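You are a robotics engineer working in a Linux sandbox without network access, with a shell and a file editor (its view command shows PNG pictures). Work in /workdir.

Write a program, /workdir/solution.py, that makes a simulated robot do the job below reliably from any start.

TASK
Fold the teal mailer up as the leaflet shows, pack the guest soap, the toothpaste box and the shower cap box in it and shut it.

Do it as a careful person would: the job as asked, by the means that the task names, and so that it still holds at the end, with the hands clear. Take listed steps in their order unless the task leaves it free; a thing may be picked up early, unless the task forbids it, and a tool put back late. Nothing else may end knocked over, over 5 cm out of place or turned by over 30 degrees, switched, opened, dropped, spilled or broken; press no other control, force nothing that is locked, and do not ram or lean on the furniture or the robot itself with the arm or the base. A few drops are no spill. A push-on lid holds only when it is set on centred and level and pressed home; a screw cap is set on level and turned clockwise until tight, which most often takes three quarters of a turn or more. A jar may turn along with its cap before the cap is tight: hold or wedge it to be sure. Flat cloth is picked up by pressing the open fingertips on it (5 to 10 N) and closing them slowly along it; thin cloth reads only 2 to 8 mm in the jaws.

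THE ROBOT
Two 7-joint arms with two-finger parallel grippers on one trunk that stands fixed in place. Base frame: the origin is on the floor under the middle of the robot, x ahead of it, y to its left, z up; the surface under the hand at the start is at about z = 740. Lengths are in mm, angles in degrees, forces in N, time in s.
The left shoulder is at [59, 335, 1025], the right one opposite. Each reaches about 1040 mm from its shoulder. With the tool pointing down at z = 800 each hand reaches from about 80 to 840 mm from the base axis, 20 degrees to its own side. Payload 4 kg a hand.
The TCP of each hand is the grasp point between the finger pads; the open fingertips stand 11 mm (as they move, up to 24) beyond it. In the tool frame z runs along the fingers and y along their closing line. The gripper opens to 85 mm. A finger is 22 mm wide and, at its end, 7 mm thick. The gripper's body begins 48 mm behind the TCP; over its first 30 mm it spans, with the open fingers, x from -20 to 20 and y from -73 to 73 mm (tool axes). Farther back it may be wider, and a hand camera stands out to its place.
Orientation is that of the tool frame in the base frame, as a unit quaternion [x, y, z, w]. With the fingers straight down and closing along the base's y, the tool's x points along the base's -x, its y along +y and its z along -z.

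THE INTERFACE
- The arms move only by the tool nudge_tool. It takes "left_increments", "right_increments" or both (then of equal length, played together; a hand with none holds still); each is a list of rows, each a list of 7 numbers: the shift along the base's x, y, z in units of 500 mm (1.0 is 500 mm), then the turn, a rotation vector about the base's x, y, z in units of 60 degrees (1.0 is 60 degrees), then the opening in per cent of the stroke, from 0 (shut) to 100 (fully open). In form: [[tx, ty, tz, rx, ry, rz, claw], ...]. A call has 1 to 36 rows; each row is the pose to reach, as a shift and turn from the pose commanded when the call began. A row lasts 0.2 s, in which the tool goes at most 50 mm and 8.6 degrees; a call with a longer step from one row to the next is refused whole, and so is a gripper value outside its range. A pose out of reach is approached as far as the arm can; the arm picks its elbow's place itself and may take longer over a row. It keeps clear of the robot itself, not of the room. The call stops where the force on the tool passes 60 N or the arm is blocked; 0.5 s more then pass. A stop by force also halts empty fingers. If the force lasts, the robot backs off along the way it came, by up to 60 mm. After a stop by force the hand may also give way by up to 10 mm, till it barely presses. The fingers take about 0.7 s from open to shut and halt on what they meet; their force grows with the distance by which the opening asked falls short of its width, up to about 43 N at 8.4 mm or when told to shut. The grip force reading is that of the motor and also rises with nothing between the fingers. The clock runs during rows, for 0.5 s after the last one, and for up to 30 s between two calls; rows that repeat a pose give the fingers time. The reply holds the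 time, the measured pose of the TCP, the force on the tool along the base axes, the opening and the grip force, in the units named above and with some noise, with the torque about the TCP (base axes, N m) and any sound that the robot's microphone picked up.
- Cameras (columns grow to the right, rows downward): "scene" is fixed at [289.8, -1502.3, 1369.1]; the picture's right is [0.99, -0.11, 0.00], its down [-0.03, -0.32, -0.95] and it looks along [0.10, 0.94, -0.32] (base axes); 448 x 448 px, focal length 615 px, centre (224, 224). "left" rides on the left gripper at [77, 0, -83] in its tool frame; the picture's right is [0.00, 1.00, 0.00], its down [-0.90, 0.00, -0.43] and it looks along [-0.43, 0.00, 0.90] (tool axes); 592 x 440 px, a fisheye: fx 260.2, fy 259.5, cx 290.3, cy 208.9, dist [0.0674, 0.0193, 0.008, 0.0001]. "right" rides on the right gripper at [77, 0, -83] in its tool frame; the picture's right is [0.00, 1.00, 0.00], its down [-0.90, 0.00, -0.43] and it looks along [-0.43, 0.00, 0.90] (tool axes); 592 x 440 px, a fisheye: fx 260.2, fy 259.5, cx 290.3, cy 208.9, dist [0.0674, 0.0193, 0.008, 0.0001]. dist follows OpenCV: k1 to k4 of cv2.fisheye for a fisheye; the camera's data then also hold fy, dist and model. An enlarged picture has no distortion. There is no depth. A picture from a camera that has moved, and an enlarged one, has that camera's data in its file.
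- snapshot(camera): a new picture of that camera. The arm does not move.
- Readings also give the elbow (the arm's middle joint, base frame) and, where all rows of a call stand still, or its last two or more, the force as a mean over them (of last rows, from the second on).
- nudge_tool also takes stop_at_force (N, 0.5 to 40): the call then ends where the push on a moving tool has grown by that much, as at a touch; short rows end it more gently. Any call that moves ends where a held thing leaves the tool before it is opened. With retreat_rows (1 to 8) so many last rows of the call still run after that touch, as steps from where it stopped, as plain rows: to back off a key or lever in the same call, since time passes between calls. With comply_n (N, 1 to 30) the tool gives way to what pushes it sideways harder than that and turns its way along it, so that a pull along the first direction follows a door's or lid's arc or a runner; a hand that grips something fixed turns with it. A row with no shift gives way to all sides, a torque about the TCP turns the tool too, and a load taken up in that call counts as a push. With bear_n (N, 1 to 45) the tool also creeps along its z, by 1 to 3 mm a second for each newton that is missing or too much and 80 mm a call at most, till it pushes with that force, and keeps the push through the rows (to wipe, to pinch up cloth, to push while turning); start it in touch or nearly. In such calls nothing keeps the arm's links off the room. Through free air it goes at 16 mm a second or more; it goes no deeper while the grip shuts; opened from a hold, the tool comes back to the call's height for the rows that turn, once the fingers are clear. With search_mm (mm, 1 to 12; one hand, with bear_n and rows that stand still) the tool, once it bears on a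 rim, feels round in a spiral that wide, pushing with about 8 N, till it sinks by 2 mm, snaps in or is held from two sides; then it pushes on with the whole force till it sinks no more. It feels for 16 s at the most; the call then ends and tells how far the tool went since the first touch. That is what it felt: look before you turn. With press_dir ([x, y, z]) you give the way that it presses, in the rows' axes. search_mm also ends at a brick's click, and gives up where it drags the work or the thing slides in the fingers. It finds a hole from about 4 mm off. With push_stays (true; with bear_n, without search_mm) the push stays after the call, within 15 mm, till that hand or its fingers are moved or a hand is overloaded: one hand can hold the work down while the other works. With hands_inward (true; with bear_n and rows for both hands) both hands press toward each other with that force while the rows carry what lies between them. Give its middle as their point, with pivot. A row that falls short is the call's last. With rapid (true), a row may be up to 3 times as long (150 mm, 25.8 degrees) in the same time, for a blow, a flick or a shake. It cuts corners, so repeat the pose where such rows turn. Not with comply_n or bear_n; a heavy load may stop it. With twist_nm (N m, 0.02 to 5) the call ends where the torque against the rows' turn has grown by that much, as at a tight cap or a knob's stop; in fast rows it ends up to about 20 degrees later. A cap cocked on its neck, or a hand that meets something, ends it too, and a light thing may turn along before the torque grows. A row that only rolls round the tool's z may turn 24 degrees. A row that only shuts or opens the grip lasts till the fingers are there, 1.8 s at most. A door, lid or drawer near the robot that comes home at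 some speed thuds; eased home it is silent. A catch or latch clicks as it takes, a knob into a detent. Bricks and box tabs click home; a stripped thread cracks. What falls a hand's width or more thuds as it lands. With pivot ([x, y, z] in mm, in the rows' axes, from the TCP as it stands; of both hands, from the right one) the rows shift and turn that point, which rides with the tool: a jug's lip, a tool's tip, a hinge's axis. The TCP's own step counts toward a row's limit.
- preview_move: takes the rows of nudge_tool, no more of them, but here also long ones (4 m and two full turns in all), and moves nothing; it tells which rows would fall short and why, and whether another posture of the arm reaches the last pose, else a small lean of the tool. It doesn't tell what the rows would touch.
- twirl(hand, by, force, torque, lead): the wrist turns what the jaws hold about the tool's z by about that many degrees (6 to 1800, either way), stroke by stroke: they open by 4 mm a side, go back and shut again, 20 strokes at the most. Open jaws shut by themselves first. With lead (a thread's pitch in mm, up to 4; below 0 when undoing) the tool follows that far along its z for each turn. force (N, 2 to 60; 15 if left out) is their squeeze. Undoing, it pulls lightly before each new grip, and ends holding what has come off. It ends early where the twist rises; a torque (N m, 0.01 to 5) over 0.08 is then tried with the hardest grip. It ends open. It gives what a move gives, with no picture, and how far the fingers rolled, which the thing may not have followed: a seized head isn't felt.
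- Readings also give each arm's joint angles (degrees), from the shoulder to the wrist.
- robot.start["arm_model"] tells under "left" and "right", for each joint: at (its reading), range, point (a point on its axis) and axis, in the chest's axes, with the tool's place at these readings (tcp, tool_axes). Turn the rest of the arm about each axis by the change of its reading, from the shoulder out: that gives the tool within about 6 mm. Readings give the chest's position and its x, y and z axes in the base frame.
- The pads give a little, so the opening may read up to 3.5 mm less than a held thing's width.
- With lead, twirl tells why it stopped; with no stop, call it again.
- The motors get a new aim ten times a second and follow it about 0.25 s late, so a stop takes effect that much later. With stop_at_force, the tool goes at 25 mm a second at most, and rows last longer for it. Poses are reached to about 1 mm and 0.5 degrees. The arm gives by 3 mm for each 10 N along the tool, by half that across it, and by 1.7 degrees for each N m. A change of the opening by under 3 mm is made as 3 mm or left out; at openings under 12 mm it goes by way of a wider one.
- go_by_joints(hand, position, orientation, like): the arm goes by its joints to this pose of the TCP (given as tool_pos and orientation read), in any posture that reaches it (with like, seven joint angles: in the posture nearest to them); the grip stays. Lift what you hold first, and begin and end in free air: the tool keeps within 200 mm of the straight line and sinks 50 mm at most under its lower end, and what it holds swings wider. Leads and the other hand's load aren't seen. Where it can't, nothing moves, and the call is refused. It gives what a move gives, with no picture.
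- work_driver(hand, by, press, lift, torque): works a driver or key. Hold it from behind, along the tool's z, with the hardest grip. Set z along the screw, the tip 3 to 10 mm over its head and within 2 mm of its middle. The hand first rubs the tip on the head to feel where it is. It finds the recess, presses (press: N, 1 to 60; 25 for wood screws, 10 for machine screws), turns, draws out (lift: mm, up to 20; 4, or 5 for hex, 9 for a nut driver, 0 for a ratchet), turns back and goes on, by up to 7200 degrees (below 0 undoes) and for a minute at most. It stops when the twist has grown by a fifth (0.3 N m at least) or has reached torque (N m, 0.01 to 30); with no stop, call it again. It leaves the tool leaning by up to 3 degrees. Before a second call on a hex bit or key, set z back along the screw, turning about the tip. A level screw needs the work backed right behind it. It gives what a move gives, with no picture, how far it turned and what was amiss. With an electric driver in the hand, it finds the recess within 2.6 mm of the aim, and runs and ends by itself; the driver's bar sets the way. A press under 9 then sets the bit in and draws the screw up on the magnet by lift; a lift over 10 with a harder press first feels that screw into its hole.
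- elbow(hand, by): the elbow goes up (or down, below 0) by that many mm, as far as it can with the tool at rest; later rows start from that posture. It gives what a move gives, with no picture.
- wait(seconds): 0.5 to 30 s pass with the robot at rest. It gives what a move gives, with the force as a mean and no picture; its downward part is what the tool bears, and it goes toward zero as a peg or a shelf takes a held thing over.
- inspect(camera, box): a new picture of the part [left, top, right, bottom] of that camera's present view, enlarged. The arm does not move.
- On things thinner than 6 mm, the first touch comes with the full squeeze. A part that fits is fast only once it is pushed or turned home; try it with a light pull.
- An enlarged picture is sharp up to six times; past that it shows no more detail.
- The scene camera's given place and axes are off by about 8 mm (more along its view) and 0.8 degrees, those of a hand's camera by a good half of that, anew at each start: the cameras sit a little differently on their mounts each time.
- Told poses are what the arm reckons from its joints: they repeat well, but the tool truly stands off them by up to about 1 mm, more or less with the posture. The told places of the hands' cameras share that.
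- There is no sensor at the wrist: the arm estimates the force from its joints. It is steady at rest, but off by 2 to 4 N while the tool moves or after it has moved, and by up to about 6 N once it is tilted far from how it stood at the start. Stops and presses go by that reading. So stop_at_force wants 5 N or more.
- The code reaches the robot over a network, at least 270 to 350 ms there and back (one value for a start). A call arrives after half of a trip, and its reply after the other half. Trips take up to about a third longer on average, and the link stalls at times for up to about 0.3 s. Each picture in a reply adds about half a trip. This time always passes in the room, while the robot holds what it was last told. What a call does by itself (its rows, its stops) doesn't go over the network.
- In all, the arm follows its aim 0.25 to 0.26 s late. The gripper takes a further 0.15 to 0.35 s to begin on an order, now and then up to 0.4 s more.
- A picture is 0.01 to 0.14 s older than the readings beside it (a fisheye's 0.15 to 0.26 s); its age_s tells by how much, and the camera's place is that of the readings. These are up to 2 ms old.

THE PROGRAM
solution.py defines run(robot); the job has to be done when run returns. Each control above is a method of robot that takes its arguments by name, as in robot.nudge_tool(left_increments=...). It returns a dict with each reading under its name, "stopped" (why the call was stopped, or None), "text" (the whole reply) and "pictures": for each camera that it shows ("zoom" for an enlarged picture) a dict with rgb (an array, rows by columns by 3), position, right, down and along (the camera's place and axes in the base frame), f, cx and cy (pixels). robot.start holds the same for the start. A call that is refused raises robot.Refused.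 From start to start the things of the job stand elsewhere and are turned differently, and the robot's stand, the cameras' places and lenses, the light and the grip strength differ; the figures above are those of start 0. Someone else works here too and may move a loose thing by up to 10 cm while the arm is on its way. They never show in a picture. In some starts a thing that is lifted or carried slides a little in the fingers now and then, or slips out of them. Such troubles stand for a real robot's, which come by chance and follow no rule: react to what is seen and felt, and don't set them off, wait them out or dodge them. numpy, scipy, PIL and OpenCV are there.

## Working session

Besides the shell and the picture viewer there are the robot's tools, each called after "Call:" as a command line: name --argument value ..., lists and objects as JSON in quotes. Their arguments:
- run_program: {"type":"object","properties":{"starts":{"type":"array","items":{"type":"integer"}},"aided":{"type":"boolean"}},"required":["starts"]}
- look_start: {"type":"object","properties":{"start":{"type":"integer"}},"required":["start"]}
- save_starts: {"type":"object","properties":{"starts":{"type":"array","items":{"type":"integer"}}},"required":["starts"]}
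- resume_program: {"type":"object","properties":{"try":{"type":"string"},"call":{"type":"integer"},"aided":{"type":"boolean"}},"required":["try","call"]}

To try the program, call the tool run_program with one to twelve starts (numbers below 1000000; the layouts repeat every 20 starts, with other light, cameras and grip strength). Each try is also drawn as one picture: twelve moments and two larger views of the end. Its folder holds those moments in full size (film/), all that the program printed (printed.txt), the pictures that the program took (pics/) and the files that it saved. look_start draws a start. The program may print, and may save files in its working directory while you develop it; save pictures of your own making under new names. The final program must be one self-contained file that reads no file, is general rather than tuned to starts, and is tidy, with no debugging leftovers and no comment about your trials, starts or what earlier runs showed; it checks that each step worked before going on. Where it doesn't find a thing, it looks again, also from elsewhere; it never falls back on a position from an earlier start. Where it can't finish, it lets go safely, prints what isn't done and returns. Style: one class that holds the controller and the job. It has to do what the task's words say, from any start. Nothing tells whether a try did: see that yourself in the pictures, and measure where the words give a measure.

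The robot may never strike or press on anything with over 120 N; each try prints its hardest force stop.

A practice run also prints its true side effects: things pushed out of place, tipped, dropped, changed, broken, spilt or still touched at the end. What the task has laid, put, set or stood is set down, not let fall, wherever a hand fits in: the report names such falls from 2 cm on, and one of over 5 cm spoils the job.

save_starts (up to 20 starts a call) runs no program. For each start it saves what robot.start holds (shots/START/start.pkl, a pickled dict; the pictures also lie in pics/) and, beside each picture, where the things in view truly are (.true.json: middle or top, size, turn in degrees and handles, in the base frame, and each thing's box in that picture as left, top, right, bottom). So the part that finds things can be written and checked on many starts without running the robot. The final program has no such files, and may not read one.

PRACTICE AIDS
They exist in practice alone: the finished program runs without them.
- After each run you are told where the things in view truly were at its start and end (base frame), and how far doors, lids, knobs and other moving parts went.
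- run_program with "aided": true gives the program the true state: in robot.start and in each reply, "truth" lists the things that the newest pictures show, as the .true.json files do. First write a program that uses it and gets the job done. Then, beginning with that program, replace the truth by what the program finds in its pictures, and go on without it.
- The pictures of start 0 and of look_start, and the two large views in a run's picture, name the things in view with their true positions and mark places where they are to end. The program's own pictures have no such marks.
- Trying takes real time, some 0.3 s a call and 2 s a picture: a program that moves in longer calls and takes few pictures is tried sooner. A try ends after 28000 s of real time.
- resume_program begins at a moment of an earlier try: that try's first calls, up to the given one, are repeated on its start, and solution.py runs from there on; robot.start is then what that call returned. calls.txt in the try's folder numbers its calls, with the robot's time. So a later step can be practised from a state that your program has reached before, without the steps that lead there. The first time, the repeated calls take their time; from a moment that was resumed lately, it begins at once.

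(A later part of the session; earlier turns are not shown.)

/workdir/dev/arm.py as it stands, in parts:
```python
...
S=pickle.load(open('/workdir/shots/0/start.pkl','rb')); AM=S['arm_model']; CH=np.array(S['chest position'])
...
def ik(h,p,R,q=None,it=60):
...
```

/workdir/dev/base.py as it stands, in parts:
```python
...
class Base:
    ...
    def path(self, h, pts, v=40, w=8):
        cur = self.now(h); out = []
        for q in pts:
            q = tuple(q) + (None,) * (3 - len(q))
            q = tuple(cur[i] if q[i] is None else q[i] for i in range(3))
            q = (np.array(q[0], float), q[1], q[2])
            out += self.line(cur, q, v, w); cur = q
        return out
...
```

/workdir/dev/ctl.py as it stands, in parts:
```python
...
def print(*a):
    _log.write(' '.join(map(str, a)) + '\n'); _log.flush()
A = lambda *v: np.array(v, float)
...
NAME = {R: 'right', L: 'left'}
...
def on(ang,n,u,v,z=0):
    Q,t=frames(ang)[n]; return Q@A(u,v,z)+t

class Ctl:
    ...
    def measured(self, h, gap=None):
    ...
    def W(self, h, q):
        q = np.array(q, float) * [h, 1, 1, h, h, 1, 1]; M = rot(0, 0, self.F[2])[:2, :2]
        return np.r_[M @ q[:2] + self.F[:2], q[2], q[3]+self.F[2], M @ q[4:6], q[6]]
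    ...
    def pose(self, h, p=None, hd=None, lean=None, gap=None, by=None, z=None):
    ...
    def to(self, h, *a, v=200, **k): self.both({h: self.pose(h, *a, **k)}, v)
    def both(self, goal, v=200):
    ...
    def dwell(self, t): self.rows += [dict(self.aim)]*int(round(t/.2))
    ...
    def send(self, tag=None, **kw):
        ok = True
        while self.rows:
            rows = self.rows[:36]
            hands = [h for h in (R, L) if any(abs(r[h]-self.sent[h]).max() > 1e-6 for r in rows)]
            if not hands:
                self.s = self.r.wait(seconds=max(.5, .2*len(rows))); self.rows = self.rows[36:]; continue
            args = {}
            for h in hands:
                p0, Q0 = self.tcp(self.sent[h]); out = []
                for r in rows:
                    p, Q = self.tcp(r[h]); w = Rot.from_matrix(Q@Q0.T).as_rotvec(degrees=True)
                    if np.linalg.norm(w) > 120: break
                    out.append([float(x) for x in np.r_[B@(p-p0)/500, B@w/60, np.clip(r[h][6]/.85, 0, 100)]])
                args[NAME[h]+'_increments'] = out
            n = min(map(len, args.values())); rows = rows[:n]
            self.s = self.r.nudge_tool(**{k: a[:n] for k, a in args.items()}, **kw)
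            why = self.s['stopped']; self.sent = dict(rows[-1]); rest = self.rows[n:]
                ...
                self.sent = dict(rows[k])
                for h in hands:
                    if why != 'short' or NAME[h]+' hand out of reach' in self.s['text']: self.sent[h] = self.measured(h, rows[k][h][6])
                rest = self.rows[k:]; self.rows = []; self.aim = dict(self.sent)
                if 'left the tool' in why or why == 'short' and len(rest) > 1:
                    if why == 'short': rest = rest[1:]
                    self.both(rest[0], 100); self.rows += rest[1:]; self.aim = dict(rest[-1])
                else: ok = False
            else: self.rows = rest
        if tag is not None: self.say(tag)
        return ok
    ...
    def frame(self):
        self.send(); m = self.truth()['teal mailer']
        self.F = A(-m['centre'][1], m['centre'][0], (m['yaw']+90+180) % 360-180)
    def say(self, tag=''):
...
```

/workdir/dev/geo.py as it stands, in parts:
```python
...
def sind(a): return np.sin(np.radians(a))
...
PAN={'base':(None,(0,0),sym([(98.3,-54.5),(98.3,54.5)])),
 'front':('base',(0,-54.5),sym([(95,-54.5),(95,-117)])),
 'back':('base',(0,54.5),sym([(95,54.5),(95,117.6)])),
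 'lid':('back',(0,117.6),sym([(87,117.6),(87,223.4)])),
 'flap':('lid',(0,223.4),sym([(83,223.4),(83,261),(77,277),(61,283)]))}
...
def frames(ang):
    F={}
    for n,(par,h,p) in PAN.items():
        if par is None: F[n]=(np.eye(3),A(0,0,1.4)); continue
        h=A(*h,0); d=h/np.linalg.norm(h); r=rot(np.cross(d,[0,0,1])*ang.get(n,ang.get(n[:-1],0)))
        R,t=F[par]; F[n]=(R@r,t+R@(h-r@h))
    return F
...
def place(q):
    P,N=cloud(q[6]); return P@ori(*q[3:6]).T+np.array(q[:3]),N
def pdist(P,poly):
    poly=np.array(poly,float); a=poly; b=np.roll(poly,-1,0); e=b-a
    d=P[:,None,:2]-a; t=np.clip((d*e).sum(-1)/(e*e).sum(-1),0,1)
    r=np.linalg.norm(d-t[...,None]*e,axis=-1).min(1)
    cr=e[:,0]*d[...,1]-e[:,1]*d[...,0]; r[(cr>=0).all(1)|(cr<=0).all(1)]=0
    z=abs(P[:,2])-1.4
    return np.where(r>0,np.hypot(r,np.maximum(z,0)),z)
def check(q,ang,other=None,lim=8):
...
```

Call:
run_program --starts '[16]' --aided true

```text
start 16: the program ran to its end; ended at 51 s after 19 calls; force stops 0; side effects: guest box left inner is still touched; picture: runs/018_start16/film.png
truly, at the start (base frame, mm): teal mailer middle [564.0, -80.0, 741.0], turned -85.0 degrees; guest soap middle [512.0, 222.0, 749.0], turned 129.0 degrees; teal mailer inside top [568.0, -79.0, 743.0], turned -85.0 degrees; toothpaste box middle [547.0, -421.0, 749.0], turned 103.0 degrees; shower cap box middle [728.0, 238.0, 748.0], turned 96.0 degrees; teal mailer right front ear middle [489.0, -205.0, 741.0], turned to -0.0 degrees (shut 90.0, open 0.0); teal mailer right outer wall middle [574.0, -209.0, 741.0], turned to -0.0 degrees (shut 90.0, open 0.0); teal mailer right wall top middle [577.0, -244.0, 741.0], turned to 0.0 degrees (shut 90.0, open 0.0); teal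 mailer front wall middle [478.0, -86.0, 741.0], turned to 0.0 degrees (shut 90.0, open 0.0); teal mailer right inner wall middle [580.0, -278.0, 741.0], turned to 0.0 degrees (shut 90.0, open 0.0); teal mailer right back ear middle [658.0, -191.0, 741.0], turned to 0.0 degrees (shut 90.0, open 0.0); teal mailer left inner wall middle [548.0, 119.0, 741.0], turned to 0.0 degrees (shut 90.0, open 0.0); teal mailer back wall middle [650.0, -73.0, 741.0], turned to -0.0 degrees (shut 90.0, open 0.0); teal mailer left wall top middle [551.0, 85.0, 741.0], turned to 0.0 degrees (shut 90.0, open 0.0); teal mailer left outer wall middle [554.0, 50.0, 741.0], turned to -0.0 degrees (shut 90.0, open 0.0); teal mailer left front ear middle [470.0, 32.0, 741.0], turned to -0.0 degrees (shut 90.0, open 0.0)
truly, at the end (base frame, mm): teal mailer middle [442.0, -52.0, 742.0], turned -90.0 degrees; guest soap middle [512.0, 222.0, 749.0], turned 129.0 degrees; teal mailer inside top [446.0, -52.0, 743.0], turned -90.0 degrees; toothpaste box middle [547.0, -421.0, 749.0], turned 103.0 degrees; shower cap box middle [728.0, 238.0, 748.0], turned 96.0 degrees; teal mailer left inner wall middle [441.0, 147.0, 741.0], turned to 0.4 degrees (shut 90.0, open 0.0); teal mailer left wall top middle [441.0, 113.0, 741.0], turned to -0.4 degrees (shut 90.0, open 0.0); teal mailer left outer wall middle [442.0, 78.0, 742.0], turned to 0.0 degrees (shut 90.0, open 0.0); teal mailer left back ear middle [504.0, 67.0, 771.0], turned to -1.4 degrees (shut 90.0, open 0.0); teal mailer tuck flap middle [539.0, -52.0, 934.0], turned to 1.4 degrees (shut 90.0, open 0.0); teal mailer right lid wing middle [523.0, -162.0, 855.0], turned to 0.0 degrees (shut 90.0, open 0.0); teal mailer left front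 ear middle [357.0, 66.0, 742.0], turned to 1.4 degrees (shut 90.0, open 0.0); teal mailer lid middle [523.0, -52.0, 855.0], turned to 1.3 degrees (shut 90.0, open 0.0); teal mailer left lid wing middle [522.0, 58.0, 855.0], turned to 0.0 degrees (shut 90.0, open 0.0); teal mailer right back ear middle [505.0, -171.0, 771.0], turned to -1.4 degrees (shut 90.0, open 0.0); teal mailer back wall middle [504.0, -52.0, 772.0], turned to 76.4 degrees (shut 90.0, open 0.0)
truly, parts that move: teal mailer right front ear turns from 90 (shut) to 0 (open) degrees: -0 at the start, -0 to 0.1 on the way, 0.1 at the end; teal mailer right outer wall turns from 90 (shut) to 0 (open) degrees: -0 at the start, -0 to -0 on the way, 0 at the end; teal mailer right wall top turns from 90 (shut) to 0 (open) degrees: 0 at the start, 0 to 0 on the way, 0 at the end; teal mailer front wall turns from 90 (shut) to 0 (open) degrees: 0 at the start, -3.3 to 0.7 on the way, 0.6 at the end; teal mailer right inner wall turns from 90 (shut) to 0 (open) degrees: 0 at the start, 0 to 0 on the way, 0 at the end; teal mailer right back ear turns from 90 (shut) to 0 (open) degrees: 0 at the start, -1.4 to 0.1 on the way, -1.4 at the end; teal mailer left inner wall turns from 90 (shut) to 0 (open) degrees: 0 at the start, 0 to 0.4 on the way, 0.4 at the end; teal mailer back wall turns from 90 (shut) to 0 (open) degrees: -0 at the start, -0.4 to 76.4 on the way, 76.4 at the end
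```

```bash
cd /workdir; cat $(dev/last)/log.txt
```

```text
 t=0 L(202,504,268) F(-0,0,0) w85 R(193,508,226) F(0,0,0) w85 M(80,564,0,5) t0 |
ready t=6 L(50,500,200) F(0,-1,1) w85 R(301,450,250) F(-1,0,-0) w0 M(80,564,0,5) t0 |
drag t=12 L(0,0,30) F(-0,-1,0) w85 R(250,9,249) F(-1,0,-1) w0 M(62,461,1,0) t0 |
drag t=15 L(0,0,30) F(-0,-2,-0) w85 R(250,9,249) F(-2,1,-0) w0 M(53,443,1,-1) t0 |
seesaw t=19 L(-0,-104,-3) F(-1,-2,5) w85 R(112,254,12) F(0,0,-0) w0 e1061 q(-20,86,-40,38,-12,80,102) M(53,441,17,-1) t12 | fw=-3
under t=21 L(-0,-104,-3) F(-1,-2,5) w85 R(62,254,11) F(-0,-1,-0) w0 e1065 q(-16,85,-41,40,-13,75,100) M(53,441,16,-1) t11 | fw=-3
rest t=22 L(1,-104,25) F(-1,-1,-1) w85 R(62,254,11) F(-0,-1,-0) w0 e1065 q(-16,85,-41,40,-13,75,100) M(53,443,9,0) t6 | fw=-1
hold t=26 L(55,1,8) F(3,-5,26) w0 R(63,253,12) F(-0,-1,-1) w0 e1065 q(-16,85,-41,40,-13,75,100) M(53,443,0,0) t0 | bw=7 fw=1 l=5
a75 t=29 L(55,1,8) F(3,-5,26) w0 R(62,117,191) F(-1,2,-1) w0 M(53,443,0,0) t0 | bw=69 fw=1 l=10 tf=2
a25 t=32 L(55,1,8) F(4,-6,26) w0 R(62,245,68) F(0,0,0) w0 e1112 q(-18,79,-42,46,-14,74,97) M(53,443,0,0) t0 | bw=29 fw=1 l=1 tf=1
hold2 t=36 L(190,1,8) F(3,-5,36) w73 R(63,244,69) F(0,0,0) w0 e1112 q(-18,79,-42,46,-14,74,97) M(52,442,1,0) t0 | bw=29 l=1 tf=1
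a125 t=39 L(189,6,8) F(4,-5,35) w73 R(63,-53,171) F(-0,1,-0) w0 M(52,442,1,0) t0 | lfe=1 l=8 tf=1
a130 t=40 L(189,6,8) F(4,-5,35) w73 R(63,-67,159) F(-0,-0,0) w0 M(52,442,1,0) t0 | lfe=1 l=8 tf=1
a134 t=42 L(189,6,8) F(4,-5,35) w73 R(62,-78,150) F(0,-0,-0) w0 M(52,442,1,0) t0 | lfe=1 l=7 tf=1
a138 t=43 L(189,6,8) F(4,-5,36) w73 R(63,-88,141) F(1,-0,-1) w0 M(52,442,1,0) t0 | fw=1 lfe=1 l=7 tf=1
a142 t=44 L(189,6,8) F(4,-5,35) w73 R(62,-97,130) F(-0,1,-1) w0 M(52,442,1,0) t0 | fw=1 lbe=-1 lfe=1 l=10 tf=1
rel t=51 L(189,6,8) F(4,-5,35) w73 R(63,166,168) F(1,-1,-1) w0 M(52,442,1,0) t0 | bw=76 lbe=-1 lfe=1 l=1 rbe=-1 tf=1
```

```bash
cd /workdir
cat > /tmp/t.py <<'E'
import sys; sys.path.insert(0,'/workdir/dev')
from geo import *
for hold in [(60,10,8,90,35,0,0),(50,25,6,180,20,-12,0),(45,20,8,180,0,-15,85)]:
  print(hold)
  for a in (20,60,90,110,130,146):
    ang={'back':76,'front':a}
    tip=on(ang,'front',-30,-102,-np.interp(a,[0,48,90,146],[22,12,10,6]))
    q=(*tip,0,-5,-42,0)
    print(a,check(q,ang,hold),' || ',check(hold,ang,lim=12).replace('base:','').replace('table:',''))
E
python3 /tmp/t.py
```

```text
(60, 10, 8, 90, 35, 0, 0)
20 front:pad- -1.4@(-38,-117)x101  table:pad- -5.1  ||  pad+ 0.7@(69,10)  back:cou+ 10.1@(99,119)  beR:cou+ 7.2@(107,115)  wingR:cou+ -0.2@(110,132)x1  pad+ 3.5
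60 front:pad+ 0.1@(-25,-109)  ||  pad+ 0.7@(69,10)  back:cou+ 10.1@(99,119)  beR:cou+ 7.2@(107,115)  wingR:cou+ -0.2@(110,132)x1  pad+ 3.5
90 front:pad- 2.1@(-36,-109)  ||  pad+ 0.7@(69,10)  back:cou+ 10.1@(99,119)  feR:cou- 10.5@(108,-121)  beR:cou+ 7.2@(107,115)  wingR:cou+ -0.2@(110,132)x1  pad+ 3.5
110 front:pad- 3.4@(-36,-111)  ||  pad+ 0.7@(69,10)  front:cou- -1.2@(94,-117)x1  back:cou+ 10.1@(99,119)  feR:cou- -0.5@(97,-115)x1  beR:cou+ 7.2@(107,115)  wingR:cou+ -0.2@(110,132)x1  pad+ 3.5
130 front:pad- 4.6@(-36,-107)  ||  pad+ 0.7@(69,10)  front:fol- -1.3@(89,-109)x59  back:cou+ 10.1@(99,119)  feR:fol- -1.3@(96,-113)x9  beR:cou+ 7.2@(107,115)  wingR:cou+ -0.2@(110,132)x1  pad+ 3.5
146 front:pad- 3.2@(-35,-95)  ||  pad+ 0.7@(69,10)  front:fol- -1.4@(76,-107)x78  back:cou+ 10.1@(99,119)  feR:spr- -0.4@(96,-114)x1  beR:cou+ 7.2@(107,115)  wingR:cou+ -0.2@(110,132)x1  pad+ 3.5
(50, 25, 6, 180, 20, -12, 0)
20 front:pad- -1.4@(-38,-117)x101  table:pad- -5.1  ||  pad- 0.1@(55,18)  pad- 2.9
60 front:pad+ 0.1@(-25,-109)  ||  pad- 0.1@(55,18)  pad- 2.9
90 front:pad- 2.1@(-36,-109)  other:cou+-kin 53  ||  pad- 0.1@(55,18)  pad- 2.9
110 front:pad- 3.4@(-36,-111)  other:cou+-kin 46  ||  pad- 0.1@(55,18)  pad- 2.9
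130 front:pad- 4.6@(-36,-107)  other:cou+-cam 46  ||  pad- 0.1@(55,18)  front:spr- 8.6@(86,-125)  pad- 2.9
146 front:pad- 3.2@(-35,-95)  other:cou+-cam 44  ||  pad- 0.1@(55,18)  front:spr- 4.9@(78,-122)  pad- 2.9
(45, 20, 8, 180, 0, -15, 85)
20 front:pad- -1.4@(-38,-117)x101  table:pad- -5.1  other:cam-kin 26  ||  pad- 3.5@(88,14)  outR:pad- 6.3@(93,13)  pad- 6.3
60 front:pad+ 0.1@(-25,-109)  other:cam-kin 25  ||  pad- 3.5@(88,14)  outR:pad- 6.3@(93,13)  pad- 6.3
90 front:pad- 2.1@(-36,-109)  other:cou+-cam 13  ||  pad- 3.5@(88,14)  outR:pad- 6.3@(93,13)  pad- 6.3
110 front:pad- 3.4@(-36,-111)  other:palm-kin 5  ||  pad- 3.5@(88,14)  outR:pad- 6.3@(93,13)  pad- 6.3
130 front:pad- 4.6@(-36,-107)  other:palm-kin 0  ||  pad- 3.5@(88,14)  front:spr- 5.6@(92,-122)  feR:spr- 7.1@(95,-122)  outR:pad- 6.3@(93,13)  pad- 6.3
146 front:pad- 3.2@(-35,-95)  other:palm-kin 4  ||  pad- 3.5@(88,14)  front:pad- 3.1@(93,-120)  feR:pad- 4.9@(93,-120)  outR:pad- 6.3@(93,13)  pad- 6.3
```

```bash
cd /workdir; cat > dev/s2.py <<'E'
def frontwall(b):
    F = b.F.copy(); goal = A(0, 480, 0)
    b.to(L, z=0)
    b.both({R: b.pose(R, (130, 130, 200))})
    n = int(np.linalg.norm(goal[:2]-F[:2])/10)+1
    keep = b.aim[R]
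    for i in range(1, n+1):
        b.F = F+(goal-F)*i/n; b.to(L, (190, 0, 0), hd=90, lean=(32, 0))
    b.dwell(.4); b.to(L, z=40); b.send('dragged'); b.frame()
    b.both({L: b.pose(L, (150, -100, 60), hd=45, lean=(15, -20), gap=0), R: b.pose(R, (130, 60, 200), lean=(40, -15))})
    b.both({L: b.pose(L, (30, -145, 40), hd=0, lean=(0, -45)), R: b.pose(R, (30, 70, 195))})
    b.to(L, z=10); b.send('ready')
    for a in (78, 70, 62, 55, 50):
        b.to(R, on({'back': a}, 'flap', 30, 250, 8), v=100); b.send('push%d' % a)
    b.to(L, (30, -93, 10), v=100); b.send('under')
    for a in (60, 70, 80, 88): b.to(R, on({'back': a}, 'flap', 30, 250, 8), v=100)
    b.send('rest')
    b.to(R, (70, 20, 150), hd=180, lean=(20, -10)); b.to(R, (50, 30, 12)); b.dwell(.2); b.to(R, z=-5, v=40); b.send('hold'); b.frame()
    def hook(a): return on({'front': a}, 'front', 30, -np.interp(a, [20, 60], [92, 102]), -np.interp(a, [0, 48, 90, 146], [22, 12, 8, 3]))
    for a in (40, 50, 60): b.to(L, hook(a))
    b.send('a60')
    for a in range(70, 131, 10): b.to(L, hook(a))
    b.send('a130')
    for a in (136, 142, 148, 154): b.to(L, hook(a)); b.send('a%d' % a)
    b.dwell(3); b.send('held')
    for a in (130, 110, 100, 90, 80, 70, 90, 100, 110, 120, 100, 70): b.to(L, hook(a)); b.send('b%d' % a)
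def run(robot):
    b = Ctl(robot); b.frame(); b.say()
    b.sent[L] = b.aim[L] = b.W(L, (190, 6, -8, 90, 32, 0, 70))
    frontwall(b)
E
cat dev/ctl.py dev/s2.py > solution.py
```

```text
(no output)
```

Call:
resume_program --try "018_start16" --call 19 --aided true

```text
start 16: the program ran to its end; ended at 98 s after 30 calls; force stops 0; side effects: guest box right side is still touched; picture: runs/019_start16/film.png
truly, at the start (base frame, mm): teal mailer middle [564.0, -80.0, 741.0], turned -85.0 degrees; guest soap middle [512.0, 222.0, 749.0], turned 129.0 degrees; teal mailer inside top [568.0, -79.0, 743.0], turned -85.0 degrees; toothpaste box middle [547.0, -421.0, 749.0], turned 103.0 degrees; shower cap box middle [728.0, 238.0, 748.0], turned 96.0 degrees; teal mailer right front ear middle [489.0, -205.0, 741.0], turned to -0.0 degrees (shut 90.0, open 0.0); teal mailer right outer wall middle [574.0, -209.0, 741.0], turned to -0.0 degrees (shut 90.0, open 0.0); teal mailer right wall top middle [577.0, -244.0, 741.0], turned to 0.0 degrees (shut 90.0, open 0.0); teal mailer front wall middle [478.0, -86.0, 741.0], turned to 0.0 degrees (shut 90.0, open 0.0); teal mailer right inner wall middle [580.0, -278.0, 741.0], turned to 0.0 degrees (shut 90.0, open 0.0); teal mailer right back ear middle [658.0, -191.0, 741.0], turned to 0.0 degrees (shut 90.0, open 0.0); teal mailer left inner wall middle [548.0, 119.0, 741.0], turned to 0.0 degrees (shut 90.0, open 0.0); teal mailer back wall middle [650.0, -73.0, 741.0], turned to -0.0 degrees (shut 90.0, open 0.0); teal mailer left wall top middle [551.0, 85.0, 741.0], turned to 0.0 degrees (shut 90.0, open 0.0); teal mailer left outer wall middle [554.0, 50.0, 741.0], turned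 to -0.0 degrees (shut 90.0, open 0.0); teal mailer left front ear middle [470.0, 32.0, 741.0], turned to -0.0 degrees (shut 90.0, open 0.0)
truly, at the end (base frame, mm): teal mailer middle [463.0, -9.0, 742.0], turned -91.0 degrees; guest soap middle [525.0, 240.0, 749.0], turned 140.0 degrees; teal mailer inside top [467.0, -9.0, 743.0], turned -91.0 degrees; toothpaste box middle [547.0, -421.0, 749.0], turned 103.0 degrees; shower cap box middle [728.0, 238.0, 748.0], turned 96.0 degrees; teal mailer right wall top middle [460.0, -174.0, 741.0], turned to 0.2 degrees (shut 90.0, open 0.0); teal mailer right outer wall middle [461.0, -139.0, 741.0], turned to -0.0 degrees (shut 90.0, open 0.0); teal mailer right inner wall middle [460.0, -208.0, 742.0], turned to -0.0 degrees (shut 90.0, open 0.0); teal mailer right back ear middle [525.0, -129.0, 770.0], turned to -1.4 degrees (shut 90.0, open 0.0); teal mailer front wall middle [377.0, -8.0, 742.0], turned to 0.6 degrees (shut 90.0, open 0.0); teal mailer left front ear middle [381.0, 111.0, 742.0], turned to 1.3 degrees (shut 90.0, open 0.0); teal mailer right front ear middle [376.0, -127.0, 742.0], turned to 0.1 degrees (shut 90.0, open 0.0); teal mailer right lid wing middle [550.0, -121.0, 853.0], turned to 0.0 degrees (shut 90.0, open 0.0); teal mailer left outer wall middle [465.0, 121.0, 742.0], turned to 0.0 degrees (shut 90.0, open 0.0); teal mailer back wall middle [527.0, -10.0, 772.0], turned to 72.6 degrees (shut 90.0, open 0.0); teal mailer left wall top middle [466.0, 155.0, 742.0], turned to -0.1 degrees (shut 90.0, open 0.0)
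truly, parts that move: teal mailer right front ear turns from 90 (shut) to 0 (open) degrees: -0 at the start, -0 to 0.1 on the way, 0.1 at the end; teal mailer right outer wall turns from 90 (shut) to 0 (open) degrees: -0 at the start, -0 to -0 on the way, -0 at the end; teal mailer right wall top turns from 90 (shut) to 0 (open) degrees: 0 at the start, 0 to 0.2 on the way, 0.2 at the end; teal mailer front wall turns from 90 (shut) to 0 (open) degrees: 0 at the start, -3.3 to 0.7 on the way, 0.6 at the end; teal mailer right inner wall turns from 90 (shut) to 0 (open) degrees: 0 at the start, 0 to 0 on the way, -0 at the end; teal mailer right back ear turns from 90 (shut) to 0 (open) degrees: 0 at the start, -1.4 to 0.1 on the way, -1.4 at the end; teal mailer left inner wall turns from 90 (shut) to 0 (open) degrees: 0 at the start, 0 to 0.4 on the way, 0.1 at the end; teal mailer back wall turns from 90 (shut) to 0 (open) degrees: -0 at the start, -0.4 to 76.4 on the way, 72.6 at the end
```

```bash
cd /workdir; cat $(dev/last)/log.txt
```

```text
 t=51 L(189,6,8) F(4,-5,35) w73 R(63,165,168) F(1,-1,-1) w0 M(52,442,1,0) t0 | bw=76 lbe=-1 lfe=1 l=1 rbe=-1 tf=1
  stopped: stopped in row 14 (left hand): the held thing left the tool; the commanded pose is now the measured one
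dragged t=56 L(191,0,40) F(-1,-1,-1) w70 R(182,93,200) F(0,-1,-1) w0 M(9,463,0,-1) t0 | bw=73 lbe=-1 lfe=1 l=1 rbe=-1 tf=1
  SHORT ['left hand out of reach, approached as far as the arm can: row 6 (row 6: joint 4 at its end (1 is at the shoulder); short by 9.0 mm and 3.0 degrees)'] [11.2, 24.7, -15.9, 145.1, 1.6, -12.9, 22.9]
  stopped: short
ready t=58 L(153,-92,59) F(0,-2,-2) w0 e1408 q(11,25,-16,145,2,-13,23) R(130,60,200) F(0,0,-1) w0 M(9,463,0,-1) t0 | fw=1 lbe=-1 lfe=1 l=1 rbe=-1 tf=1
push78 t=59 L(153,-92,59) F(0,-2,-2) w0 e1407 q(11,25,-16,145,2,-13,23) R(130,77,199) F(0,0,0) w0 M(9,463,0,-1) t0 | fw=1 lbe=-1 lfe=1 l=1 rbe=-1 tf=1
push70 t=60 L(153,-92,59) F(0,-2,-2) w0 e1408 q(11,25,-16,145,2,-13,23) R(129,104,193) F(0,0,-1) w0 M(9,463,0,-1) t0 | fw=1 lbe=-1 lfe=1 l=1 rbe=-1 tf=1
push62 t=61 L(153,-92,59) F(0,-2,-2) w0 e1408 q(11,25,-16,145,2,-13,23) R(130,129,183) F(-1,1,-1) w0 M(9,463,0,-1) t0 | fw=1 lbe=-1 lfe=1 l=1 rbe=-1 tf=1
push55 t=62 L(153,-92,59) F(0,-2,-2) w0 e1408 q(11,25,-16,145,2,-13,23) R(130,150,171) F(-1,0,-1) w0 M(9,463,0,-1) t0 | fw=1 lbe=-1 lfe=1 l=1 rbe=-1 tf=1
push50 t=64 L(153,-92,59) F(0,-2,-1) w0 e1408 q(11,25,-16,145,2,-13,23) R(129,164,161) F(-1,0,0) w0 M(9,463,0,-1) t0 | fw=1 lbe=-1 lfe=1 l=1 rbe=-1 tf=1
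under t=66 L(30,-94,10) F(1,-1,-0) w0 R(130,164,161) F(-0,1,0) w0 M(9,463,0,-1) t0 | bw=73 fw=1 lbe=-1 lfe=1 l=1 rbe=-1 tf=1
rest t=68 L(30,-94,10) F(1,-1,-0) w0 R(130,43,202) F(-0,-0,-1) w0 M(9,463,0,-1) t0 | bw=73 fw=1 lbe=-1 lfe=1 l=1 rbe=-1 tf=1
hold t=73 L(30,-94,10) F(1,-1,-1) w0 R(150,20,5) F(4,-1,10) w0 M(9,463,1,-1) t0 | bw=73 fw=1 lfe=1 rbe=-1
a60 t=75 L(30,-88,37) F(1,-2,-2) w0 R(150,20,5) F(4,-1,10) w0 M(9,463,1,-1) t0 | bw=73 fw=1 lfe=1 rbe=-1
a130 t=77 L(30,-27,40) F(0,-1,-0) w0 R(150,20,5) F(4,-1,10) w0 M(9,463,1,-1) t0 | bw=73 fw=1 lbe=-1 lfe=1 rbe=-1
a136 t=78 L(30,-24,37) F(-1,-1,-0) w0 R(150,20,5) F(4,-1,10) w0 M(9,463,1,-1) t0 | bw=73 fw=1 lbe=-1 lfe=1 rbe=-1
a142 t=79 L(30,-20,33) F(-1,-1,-0) w0 R(150,20,5) F(4,-1,10) w0 M(9,463,1,-1) t0 | bw=73 fw=1 lbe=-1 lfe=1 rbe=-1
a148 t=80 L(30,-17,29) F(-1,-2,0) w0 R(150,20,5) F(3,-1,10) w0 M(9,463,1,-1) t0 | bw=73 fw=1 lbe=-1 lfe=1 rbe=-1
a154 t=81 L(30,-14,25) F(-1,-2,-0) w0 R(150,20,5) F(4,-1,11) w0 M(9,463,1,-1) t0 | bw=73 fw=1 lbe=-1 lfe=1 rbe=-1
held t=85 L(30,-14,24) F(-1,-2,0) w0 R(150,20,5) F(4,-1,10) w0 M(9,463,1,-1) t0 | bw=73 fw=1 lbe=-1 lfe=1 rbe=-1
b130 t=86 L(30,-28,41) F(-1,-1,-2) w0 R(150,20,5) F(3,-1,10) w0 M(9,463,1,-1) t0 | bw=73 fw=1 lbe=-1 lfe=1 rbe=-1
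b110 t=87 L(31,-45,48) F(-1,-1,-1) w0 R(150,20,5) F(4,-1,11) w0 M(9,463,1,-1) t0 | bw=73 fw=1 lbe=-1 lfe=1 rbe=-1
b100 t=88 L(31,-53,49) F(-1,-1,-1) w0 R(150,20,5) F(3,-1,10) w0 M(9,463,1,-1) t0 | bw=73 fw=1 lbe=-1 lfe=1 rbe=-1
b90 t=89 L(30,-63,49) F(-1,-1,-1) w0 R(150,20,5) F(3,-1,10) w0 M(9,463,1,-1) t0 | bw=73 fw=1 lfe=1 rbe=-1
b80 t=90 L(30,-72,46) F(0,-1,-1) w0 R(150,20,5) F(3,-1,11) w0 M(9,463,1,-1) t0 | bw=73 fw=1 lfe=1 rbe=-1
b70 t=91 L(31,-80,43) F(1,-1,1) w0 R(150,20,5) F(3,-1,10) w0 M(9,463,1,-1) t0 | bw=73 fw=1 lfe=1 rbe=-1
b90 t=92 L(30,-63,49) F(-1,-2,-2) w0 R(150,20,5) F(3,-1,11) w0 M(9,463,1,-1) t0 | bw=73 fw=1 lfe=1 rbe=-1
b100 t=94 L(31,-53,49) F(-1,-3,-2) w0 R(150,20,5) F(3,-1,10) w0 M(9,463,1,-1) t0 | bw=73 fw=1 lbe=-1 lfe=1 rbe=-1
b110 t=95 L(29,-45,48) F(-1,-3,-1) w0 R(150,20,5) F(3,-1,11) w0 M(9,463,1,-1) t0 | bw=73 fw=1 lbe=-1 lfe=1 rbe=-1
b120 t=96 L(30,-37,45) F(-0,-2,0) w0 R(150,20,5) F(3,-1,10) w0 M(9,463,1,-1) t0 | bw=73 fw=1 lbe=-1 lfe=1 rbe=-1
b100 t=97 L(30,-54,50) F(-1,-1,-1) w0 R(150,20,5) F(3,-1,10) w0 M(9,463,1,-1) t0 | bw=73 fw=1 lbe=-1 lfe=1 rbe=-1
b70 t=98 L(31,-81,42) F(-1,-1,-1) w0 R(150,20,5) F(4,-1,10) w0 M(9,463,1,-1) t0 | bw=73 fw=1 lfe=1 rbe=-1
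```

```bash
cd /workdir; python3 - <<'E'
s=open('dev/ctl.py').read()
old=s[s.index("            for h in hands:\n                if NAME[h]+' hand out of reach'"):s.index("            else: self.rows = rest")]
new='''            if 'out of reach' in self.s['text']:
                print('  SHORT', [l[:260] for l in self.s['text'].split('\\n') if 'reach' in l or 'row' in l]); why = why or 'short'
            if why:
                if 'left the tool' not in why: print('  stopped:', why[:110])
                if 'row ' in why: k = int(why.split('row ')[1].split()[0].strip(':'))-1
                else: k = int(np.argmin([sum(np.linalg.norm((r[h]-self.measured(h, r[h][6]))[:3]) for h in hands) for r in rows]))
                self.sent = dict(rows[k])
                for h in hands: self.sent[h] = self.measured(h, rows[k][h][6])
                rest = self.rows[k+(why == 'short'):]; self.rows = []; self.aim = dict(self.sent)
                if rest and ('left the tool' in why or why == 'short'):
                    self.both(rest[0], 100); self.rows += rest[1:]; self.aim = dict(rest[-1])
                else: ok = False
'''
s=s.replace(old,new)
open('dev/ctl.py','w').write(s)
E
cat > dev/dry.py <<'E'
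"""dry run: python3 dev/dry.py [v0] -> reach warnings for solution.py with a perfect robot"""
import sys, os; sys.path.insert(0,'/workdir/dev'); os.chdir('/tmp')
from arm import *
import runpy
class Dry:
    class Refused(Exception): pass
    def __init__(s):
        s.st=dict(S); s.q={h:np.array(AM[h]['at']) for h in AM}; s.n=0
        s.st['truth']=[dict(name='teal mailer',centre=[float(sys.argv[1]) if len(sys.argv)>1 else 480,0,741],yaw=-90,tilt=0)]; s.start=s.st
    def nudge_tool(s,**k):
        s.n+=1; st=dict(s.st,stopped=None,text='')
        for h in AM:
            if h+'_increments' not in k: continue
            p0=np.array(st[h+'_tool_pos']); R0=Rot.from_quat(st[h+'_orientation']); bad=[]
            for i,r in enumerate(k[h+'_increments']):
                p=p0+np.array(r[:3])*500; Q=Rot.from_rotvec(np.array(r[3:6])*60,degrees=True)*R0
                q,e,er,P=ik(h,p,Q.as_matrix(),s.q[h],16); s.q[h]=q
                if e>1.5 or er>1 or q[3]>143 or q[3]<20 or abs(q[6])>170 or abs(q[5])>112: bad.append((i,p.round(),q.round(),round(e)))
            if bad: print('call',s.n,h,len(bad),'bad rows',*bad[len(bad)//2])
            st[h+'_tool_pos']=p; st[h+'_orientation']=Q.as_quat(); st[h+'_width']=r[6]*.85; st[h+'_joint angles']=q; st[h+'_elbow']=P[3]; n=i+1
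        st['time']+=n*.2+.9; s.st=st; return st
    def wait(s,seconds): s.st['time']+=seconds; return s.st
    def snapshot(s,camera): return s.st
    def inspect(s,camera,box): return dict(s.st,pictures={'zoom':S['pictures'][camera]})
d=Dry(); runpy.run_path('/workdir/solution.py')['run'](d); print('dry ok: calls',d.n,'time',round(d.st['time']))
E
sed -i 's/b.pose(L, (150, -100, 60), hd=45, lean=(15, -20), gap=0)/b.pose(L, (60, -60, 60), hd=45, lean=(5, -20), gap=0)/; s/goal = A(0, 480, 0)/goal = A(0, 490, 0)/; s/b.to(L, z=0)/b.to(L, z=-2)/; s/(190, 0, 0), hd=90/(190, 6, -2), hd=90/' dev/s2.py; cat dev/ctl.py dev/s2.py > solution.py; python3 dev/dry.py
```

```text
dry ok: calls 28 time 45
```

Call:
resume_program --try "018_start16" --call 19 --aided true

```text
start 16: the program ran to its end; ended at 103 s after 30 calls; force stops 0; side effects: guest box is still touched; picture: runs/020_start16/film.png
truly, at the start (base frame, mm): teal mailer middle [564.0, -80.0, 741.0], turned -85.0 degrees; guest soap middle [512.0, 222.0, 749.0], turned 129.0 degrees; teal mailer inside top [568.0, -79.0, 743.0], turned -85.0 degrees; toothpaste box middle [547.0, -421.0, 749.0], turned 103.0 degrees; shower cap box middle [728.0, 238.0, 748.0], turned 96.0 degrees; teal mailer right front ear middle [489.0, -205.0, 741.0], turned to -0.0 degrees (shut 90.0, open 0.0); teal mailer right outer wall middle [574.0, -209.0, 741.0], turned to -0.0 degrees (shut 90.0, open 0.0); teal mailer right wall top middle [577.0, -244.0, 741.0], turned to 0.0 degrees (shut 90.0, open 0.0); teal mailer front wall middle [478.0, -86.0, 741.0], turned to 0.0 degrees (shut 90.0, open 0.0); teal mailer right inner wall middle [580.0, -278.0, 741.0], turned to 0.0 degrees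 (shut 90.0, open 0.0); teal mailer right back ear middle [658.0, -191.0, 741.0], turned to 0.0 degrees (shut 90.0, open 0.0); teal mailer left inner wall middle [548.0, 119.0, 741.0], turned to 0.0 degrees (shut 90.0, open 0.0); teal mailer back wall middle [650.0, -73.0, 741.0], turned to -0.0 degrees (shut 90.0, open 0.0); teal mailer left wall top middle [551.0, 85.0, 741.0], turned to 0.0 degrees (shut 90.0, open 0.0); teal mailer left outer wall middle [554.0, 50.0, 741.0], turned to -0.0 degrees (shut 90.0, open 0.0); teal mailer left front ear middle [470.0, 32.0, 741.0], turned to -0.0 degrees (shut 90.0, open 0.0)
truly, at the end (base frame, mm): teal mailer middle [489.0, -5.0, 741.0], turned -99.0 degrees; guest soap middle [531.0, 251.0, 749.0], turned 162.0 degrees; teal mailer inside top [493.0, -5.0, 743.0], turned -99.0 degrees; toothpaste box middle [547.0, -421.0, 749.0], turned 103.0 degrees; shower cap box middle [728.0, 238.0, 748.0], turned 96.0 degrees; teal mailer front wall middle [431.0, 5.0, 772.0], turned to 81.7 degrees (shut 90.0, open 0.0); teal mailer back wall middle [555.0, -16.0, 770.0], turned to 66.1 degrees (shut 90.0, open 0.0); teal mailer right back ear middle [536.0, -133.0, 769.0], turned to -1.4 degrees (shut 90.0, open 0.0); teal mailer right outer wall middle [468.0, -133.0, 742.0], turned to 0.0 degrees (shut 90.0, open 0.0); teal mailer right front ear middle [411.0, -112.0, 771.0], turned to -0.5 degrees (shut 90.0, open 0.0); teal mailer right wall top middle [462.0, -167.0, 742.0], turned to 0.0 degrees (shut 90.0, open 0.0); teal mailer left front ear middle [450.0, 122.0, 771.0], turned to -0.5 degrees (shut 90.0, open 0.0); teal mailer right lid wing middle [571.0, -130.0, 848.0], turned to 0.0 degrees (shut 90.0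, open 0.0); teal mailer lid middle [589.0, -21.0, 848.0], turned to 0.3 degrees (shut 90.0, open 0.0); teal mailer right inner wall middle [456.0, -201.0, 742.0], turned to -0.0 degrees (shut 90.0, open 0.0); teal mailer left outer wall middle [510.0, 124.0, 742.0], turned to 0.0 degrees (shut 90.0, open 0.0)
truly, parts that move: teal mailer right front ear turns from 90 (shut) to 0 (open) degrees: -0 at the start, -12.6 to 0.1 on the way, -0.5 at the end; teal mailer right outer wall turns from 90 (shut) to 0 (open) degrees: -0 at the start, -0 to 0.9 on the way, 0 at the end; teal mailer right wall top turns from 90 (shut) to 0 (open) degrees: 0 at the start, 0 to 0 on the way, 0 at the end; teal mailer front wall turns from 90 (shut) to 0 (open) degrees: 0 at the start, 0 to 140.9 on the way, 81.7 at the end; teal mailer right inner wall turns from 90 (shut) to 0 (open) degrees: 0 at the start, 0 to 0 on the way, -0 at the end; teal mailer right back ear turns from 90 (shut) to 0 (open) degrees: 0 at the start, -1.4 to 0 on the way, -1.4 at the end; teal mailer left inner wall turns from 90 (shut) to 0 (open) degrees: 0 at the start, 0 to 0.4 on the way, 0.1 at the end; teal mailer back wall turns from 90 (shut) to 0 (open) degrees: -0 at the start, -0 to 76.4 on the way, 66.1 at the end
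```

```bash
cd /workdir; cat $(dev/last)/log.txt | sed 's/ [a-z]*=-\?1\b//g'
```

```text
 t=51 L(189,6,8) F(4,-5,35) w73 R(63,165,168) F(1,-1,-1) w0 M(52,442,1,0) t0 | bw=76
dragged t=56 L(189,6,40) F(-2,-2,-1) w69 R(183,82,201) F(-0,-2,-1) w0 M(10,473,0,-2) t0 | bw=72
ready t=63 L(30,-145,10) F(2,-1,1) w0 R(30,70,195) F(-1,0,-1) w0 M(10,473,0,-2) t0 | bw=72
push78 t=64 L(30,-145,10) F(2,-1,1) w0 R(30,87,194) F(1,-1,-2) w0 M(10,473,0,-2) t0 | bw=72
push70 t=65 L(30,-145,10) F(2,-1,1) w0 R(30,114,188) F(1,-0,-1) w0 M(10,474,0,-2) t0 | bw=69
push62 t=67 L(30,-145,10) F(2,-2,1) w0 R(30,140,178) F(1,1,-1) w0 M(11,474,6,-2) t5 | bw=67
push55 t=68 L(30,-145,10) F(2,-1,1) w0 R(30,160,165) F(0,0,-1) w0 M(11,475,12,-2) t12 | bw=66
push50 t=69 L(30,-145,10) F(2,-1,1) w0 R(29,174,157) F(0,1,-2) w0 M(11,476,17,-2) t17 | bw=66
under t=70 L(30,-93,10) F(1,-3,-1) w0 R(30,174,157) F(0,1,-2) w0 M(11,476,17,-2) t17 | bw=66
rest t=73 L(30,-93,10) F(1,-3,-1) w0 R(30,53,198) F(1,1,-1) w0 M(11,476,15,-2) t15 | bw=66
hold t=78 L(31,-93,9) F(1,-3,-1) w0 R(48,32,5) F(2,-3,19) w0 M(7,482,1,-6) t0 | bw=66 fw=28
a60 t=79 L(30,-88,36) F(0,-4,-7) w0 R(47,29,7) F(-1,1,20) w0 M(5,488,4,-9) t4 | bw=66 fw=45
a130 t=81 L(29,-28,43) F(-1,-5,2) w0 R(47,29,5) F(-2,3,15) w0 M(5,489,0,-9) t0 | bw=66 fw=120
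a136 t=82 L(30,-23,39) F(-0,-5,2) w0 R(47,29,5) F(-2,3,15) w0 M(5,489,0,-9) t0 | bw=66 fw=125
a142 t=84 L(30,-20,34) F(0,-4,3) w0 R(47,29,5) F(-2,3,15) w0 M(5,489,0,-9) t0 | bw=66 fw=132
a148 t=85 L(30,-17,32) F(0,-6,6) w0 R(47,29,5) F(-2,3,15) w0 M(5,489,0,-9) t0 | bw=66 fw=136 lfe=-2 rfe=-2
a154 t=86 L(30,-15,30) F(2,-9,14) w0 R(47,29,5) F(-2,3,15) w0 M(5,489,0,-9) t0 | bw=66 fw=139 lfe=-8 rfe=-8
held t=90 L(30,-15,30) F(1,-8,12) w0 R(47,29,5) F(-2,3,15) w0 M(5,489,0,-9) t0 | bw=66 fw=141 lfe=-13 rfe=-13
b130 t=90 L(31,-28,40) F(1,-3,-2) w0 R(47,29,5) F(-2,3,15) w0 M(5,489,0,-9) t0 | bw=66 fw=121
b110 t=92 L(30,-44,48) F(-0,-1,-0) w0 R(47,29,5) F(-2,3,16) w0 M(5,489,0,-9) t0 | bw=66 fw=102
b100 t=93 L(31,-54,49) F(0,-2,-1) w0 R(47,29,5) F(-2,3,15) w0 M(5,489,0,-9) t0 | bw=66 fw=92
b90 t=94 L(30,-62,49) F(1,-3,-1) w0 R(47,29,5) F(-2,3,15) w0 M(5,489,0,-9) t0 | bw=66 fw=84
b80 t=95 L(30,-72,46) F(1,-1,-1) w0 R(47,29,5) F(-2,3,16) w0 M(5,489,0,-9) t0 | bw=66 fw=82
b70 t=96 L(30,-80,43) F(0,-1,-0) w0 R(47,29,5) F(-2,3,16) w0 M(5,489,0,-9) t0 | bw=66 fw=82
b90 t=97 L(30,-62,49) F(0,-4,-3) w0 R(47,29,5) F(-2,3,15) w0 M(5,489,0,-9) t0 | bw=66 fw=84
b100 t=98 L(31,-53,49) F(1,-4,-1) w0 R(47,29,5) F(-1,3,16) w0 M(5,489,0,-9) t0 | bw=66 fw=92
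b110 t=99 L(30,-44,48) F(-1,-4,-0) w0 R(47,29,5) F(-2,3,15) w0 M(5,489,0,-9) t0 | bw=66 fw=102
b120 t=100 L(30,-36,45) F(-1,-4,-0) w0 R(47,29,5) F(-2,3,15) w0 M(5,489,0,-9) t0 | bw=66 fw=111
b100 t=101 L(30,-53,50) F(0,-2,-1) w0 R(47,29,5) F(-2,3,15) w0 M(5,489,0,-9) t0 | bw=66 fw=92
b70 t=102 L(31,-80,43) F(-0,-2,0) w0 R(47,29,5) F(-2,3,15) w0 M(5,489,0,-9) t0 | bw=66 fw=82
```

```bash
cd /workdir; cat >> dev/geo.py <<'E'
def touch(ang,n,u,v,hd,lean,gap=0,sign=-1):
    """offset along the panel's outer normal at which the gripper first touches it"""
    R,t=frames(ang)[n]; P,N=place((*on(ang,n,u,v,0),hd,*lean,gap)); Lc=(P-t)@R
    m=pdist(Lc*[1,1,0],PAN[n][2])<0; i=np.where(m)[0][(-sign*Lc[m,2]).argmax()]
    off=-sign*Lc[i,2]+1.4
    return off,(*on(ang,n,u,v,sign*off),hd,*lean,gap)
def f0(v): return '('+','.join('%.0f'%x for x in v)+')'
E
cat > /tmp/t.py <<'E'
import sys; sys.path.insert(0,'/workdir/dev')
from geo import *
hold=(-55,-54.5,35,90,-15,0,3)
for bw in (68,82):
  print('back',bw)
  for a,hd,lean in[(0,90,(35,10)),(30,90,(35,5)),(60,100,(35,0)),(90,110,(33,-5)),(120,130,(25,-12)),(145,155,(15,-15)),(165,180,(5,-15))]:
    ang={'back':bw,'front':90,'beR':a}
    off,q=touch(ang,'beR',127,74,hd,lean)
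    print(a,'%.0f'%off,f0(q),check(q,ang,hold,12))
print('front')
for a,hd,lean in[(0,180,(5,0)),(30,180,(5,0)),(60,180,(5,0)),(90,180,(5,0)),(120,180,(5,0)),(145,180,(5,0)),(165,180,(5,0))]:
    ang={'back':76,'front':90,'feR':a,'beR':95}
    off,q=touch(ang,'feR',127,-85,hd,lean)
    print(a,'%.0f'%off,f0(q),check(q,ang,hold,12))
E
python3 /tmp/t.py
```

```text
back 68
0 31 (127,91,8,90,35,10,0) beR:fol- -0.0@(143,100)x1  wingR:cam -1.3@(136,198)x5  table:pad+ 2.5
30 18 (132,62,20,90,35,5,0) beR:fol- -0.0@(144,90)x1
60 11 (121,41,28,100,35,0,0) beR:pad- 0.0@(133,79)  wingR:cou+ 9.7@(151,162)
90 10 (105,32,31,110,33,-5,0) beR:pad+ 0.0@(128,81)
120 8 (85,33,31,130,25,-12,0) beR:fol+ 0.0@(134,86)
145 8 (73,39,29,155,15,-15,0) beR:pad+ 0.0@(123,82)
165 9 (66,46,26,180,5,-15,0) back:pad- 8.6@(72,80)  beR:pad+ -0.0@(130,81)x1
back 82
0 22 (127,79,18,90,35,10,0) beR:fol- -0.0@(141,101)x1  wingR:cam 8.0@(139,201)
30 15 (130,54,21,90,35,5,0) beR:fol- 0.0@(145,97)  wingR:cam 1.3@(141,201)
60 11 (120,35,24,100,35,0,0) beR:pad- 0.0@(131,79)
90 10 (105,26,25,110,33,-5,0) beR:pad+ 0.0@(126,81)  wingR:cou+ -1.2@(127,165)x13
120 9 (87,25,25,130,25,-12,0) beR:fol+ -0.0@(131,86)x1
145 10 (75,31,24,155,15,-15,0) beR:fol+ -0.0@(126,86)x1
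165 11 (67,39,23,180,5,-15,0) back:pad- 8.8@(73,79)  lid:rear 7.7@(85,194)  beR:pad+ 0.0@(130,79)  wingR:rear 7.5@(95,193)
front
0 12 (127,-67,32,180,5,0,0) feR:pad+ 0.0@(125,-110)
30 17 (131,-53,32,180,5,0,0) feR:fol+ 0.0@(115,-113)
60 19 (127,-36,32,180,5,0,0) feR:fol+ 0.0@(123,-111)
90 19 (114,-23,32,180,5,0,0) feR:fol+ -0.0@(121,-112)x1
120 19 (95,-17,32,180,5,0,0) feR:fol+ -0.0@(128,-108)x1
145 16 (78,-23,32,180,5,0,0) feR:fol+ -0.0@(134,-104)x1
165 13 (68,-33,32,180,5,0,0) front:pad- 8.7@(74,-92)  feR:pad+ -0.0@(129,-90)x1  other:cou+-rear 52
```

```bash
cd /workdir; cat > /tmp/t.py <<'E'
import sys; sys.path.insert(0,'/workdir/dev')
from geo import *
hold=(-55,-54.5,35,90,-15,0,3)
for bw in (68,82):
  print('back',bw)
  for a,r,hd,lean in[(0,130,180,(48,8)),(30,130,180,(48,0)),(60,128,180,(45,-10)),(90,127,180,(35,-16)),(120,127,180,(22,-18)),(145,127,180,(12,-18)),(165,127,180,(5,-18))]:
    ang={'back':bw,'front':90,'beR':a}
    off,q=touch(ang,'beR',r,78,hd,lean)
    print(a,'%.0f'%off,f0(q),check(q,ang,hold,14))
print('side')
ang0={'back':78,'front':90,'be':90,'fe':90}
for o,t,i,r,lean,gap in[(45,0,0,212,(40,-8),0),(70,0,0,212,(35,-8),0),(90,0,0,212,(30,-8),20),(90,30,0,212,(28,-8),50),(90,45,15,212,(25,-8),50),(90,60,30,210,(25,-8),50)]:
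    ang=dict(ang0,outR=o,topR=t,inR=i)
    off,q=touch(ang,'inR',r-gap/2*sind(o+t+i-90+lean[0]),0,180,lean,gap)
    print(o,t,i,'%.0f'%off,f0(q),check(q,ang,hold,14))
E
python3 /tmp/t.py
```

```text
back 68
0 16 (130,78,17,180,48,8,0) beR:pad+ 0.0@(144,94)  wingR:cou+ 7.0@(149,163)  table:pad- 12.1
30 14 (132,58,25,180,48,0,0) beR:fol+ -0.0@(142,100)x1
60 11 (121,42,32,180,45,-10,0) beR:fol+ 0.0@(137,85)
90 7 (102,34,35,180,35,-16,0) beR:fol+ -0.0@(140,83)x1
120 8 (86,34,35,180,22,-18,0) beR:pad+ -0.0@(124,87)x1
145 9 (74,39,33,180,12,-18,0) beR:pad+ -0.0@(128,86)x1
165 9 (66,48,30,180,5,-18,0) back:pad- 8.6@(72,85)  beR:pad+ -0.0@(131,86)x1
back 82
0 13 (130,70,23,180,48,8,0) beR:pad+ 0.0@(130,85)  wingR:cou+ 8.3@(149,164)
30 12 (131,51,26,180,48,0,0) beR:pad+ 0.0@(134,83)  wingR:cou+ 13.4@(150,164)
60 10 (120,34,28,180,45,-10,0) beR:fol+ 0.0@(135,88)
90 7 (102,26,29,180,35,-16,0) beR:fol+ -0.0@(138,86)x1
120 9 (87,26,29,180,22,-18,0) beR:fol+ 0.0@(128,91)
145 11 (75,31,28,180,12,-18,0) beR:pad+ -0.0@(127,84)x1
165 11 (67,40,27,180,5,-18,0) back:pad- 8.7@(73,83)  lid:rear 13.7@(88,198)  beR:pad+ 0.0@(130,84)  wingR:rear 13.5@(95,198)
side
45 0 0 20 (193,0,68,180,40,-8,0) inR:fol+ -0.0@(229,-4)x1
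70 0 0 12 (148,0,104,180,35,-8,0) inR:fol+ -0.0@(229,-1)x1
90 0 0 16 (115,0,110,180,30,-8,20) inR:fol+ -0.0@(224,-8)x1
90 30 0 18 (99,0,99,180,28,-8,50) inR:pad+ -0.0@(216,-6)x1
90 45 15 5 (79,0,83,180,25,-8,50) outR:pad- 7.4@(168,-6)  topR:pad- 6.1@(164,-6)  inR:pad+ 0.0@(217,-6)
90 60 30 -8 (73,0,59,180,25,-8,50) feR:pad- 0.5@(141,-102)  beR:pad- 3.8@(149,95)  outR:pad- -1.4@(146,8)x174  topR:pad- 3.9@(157,9)  inR:pad+ 0.0@(210,-7)
```

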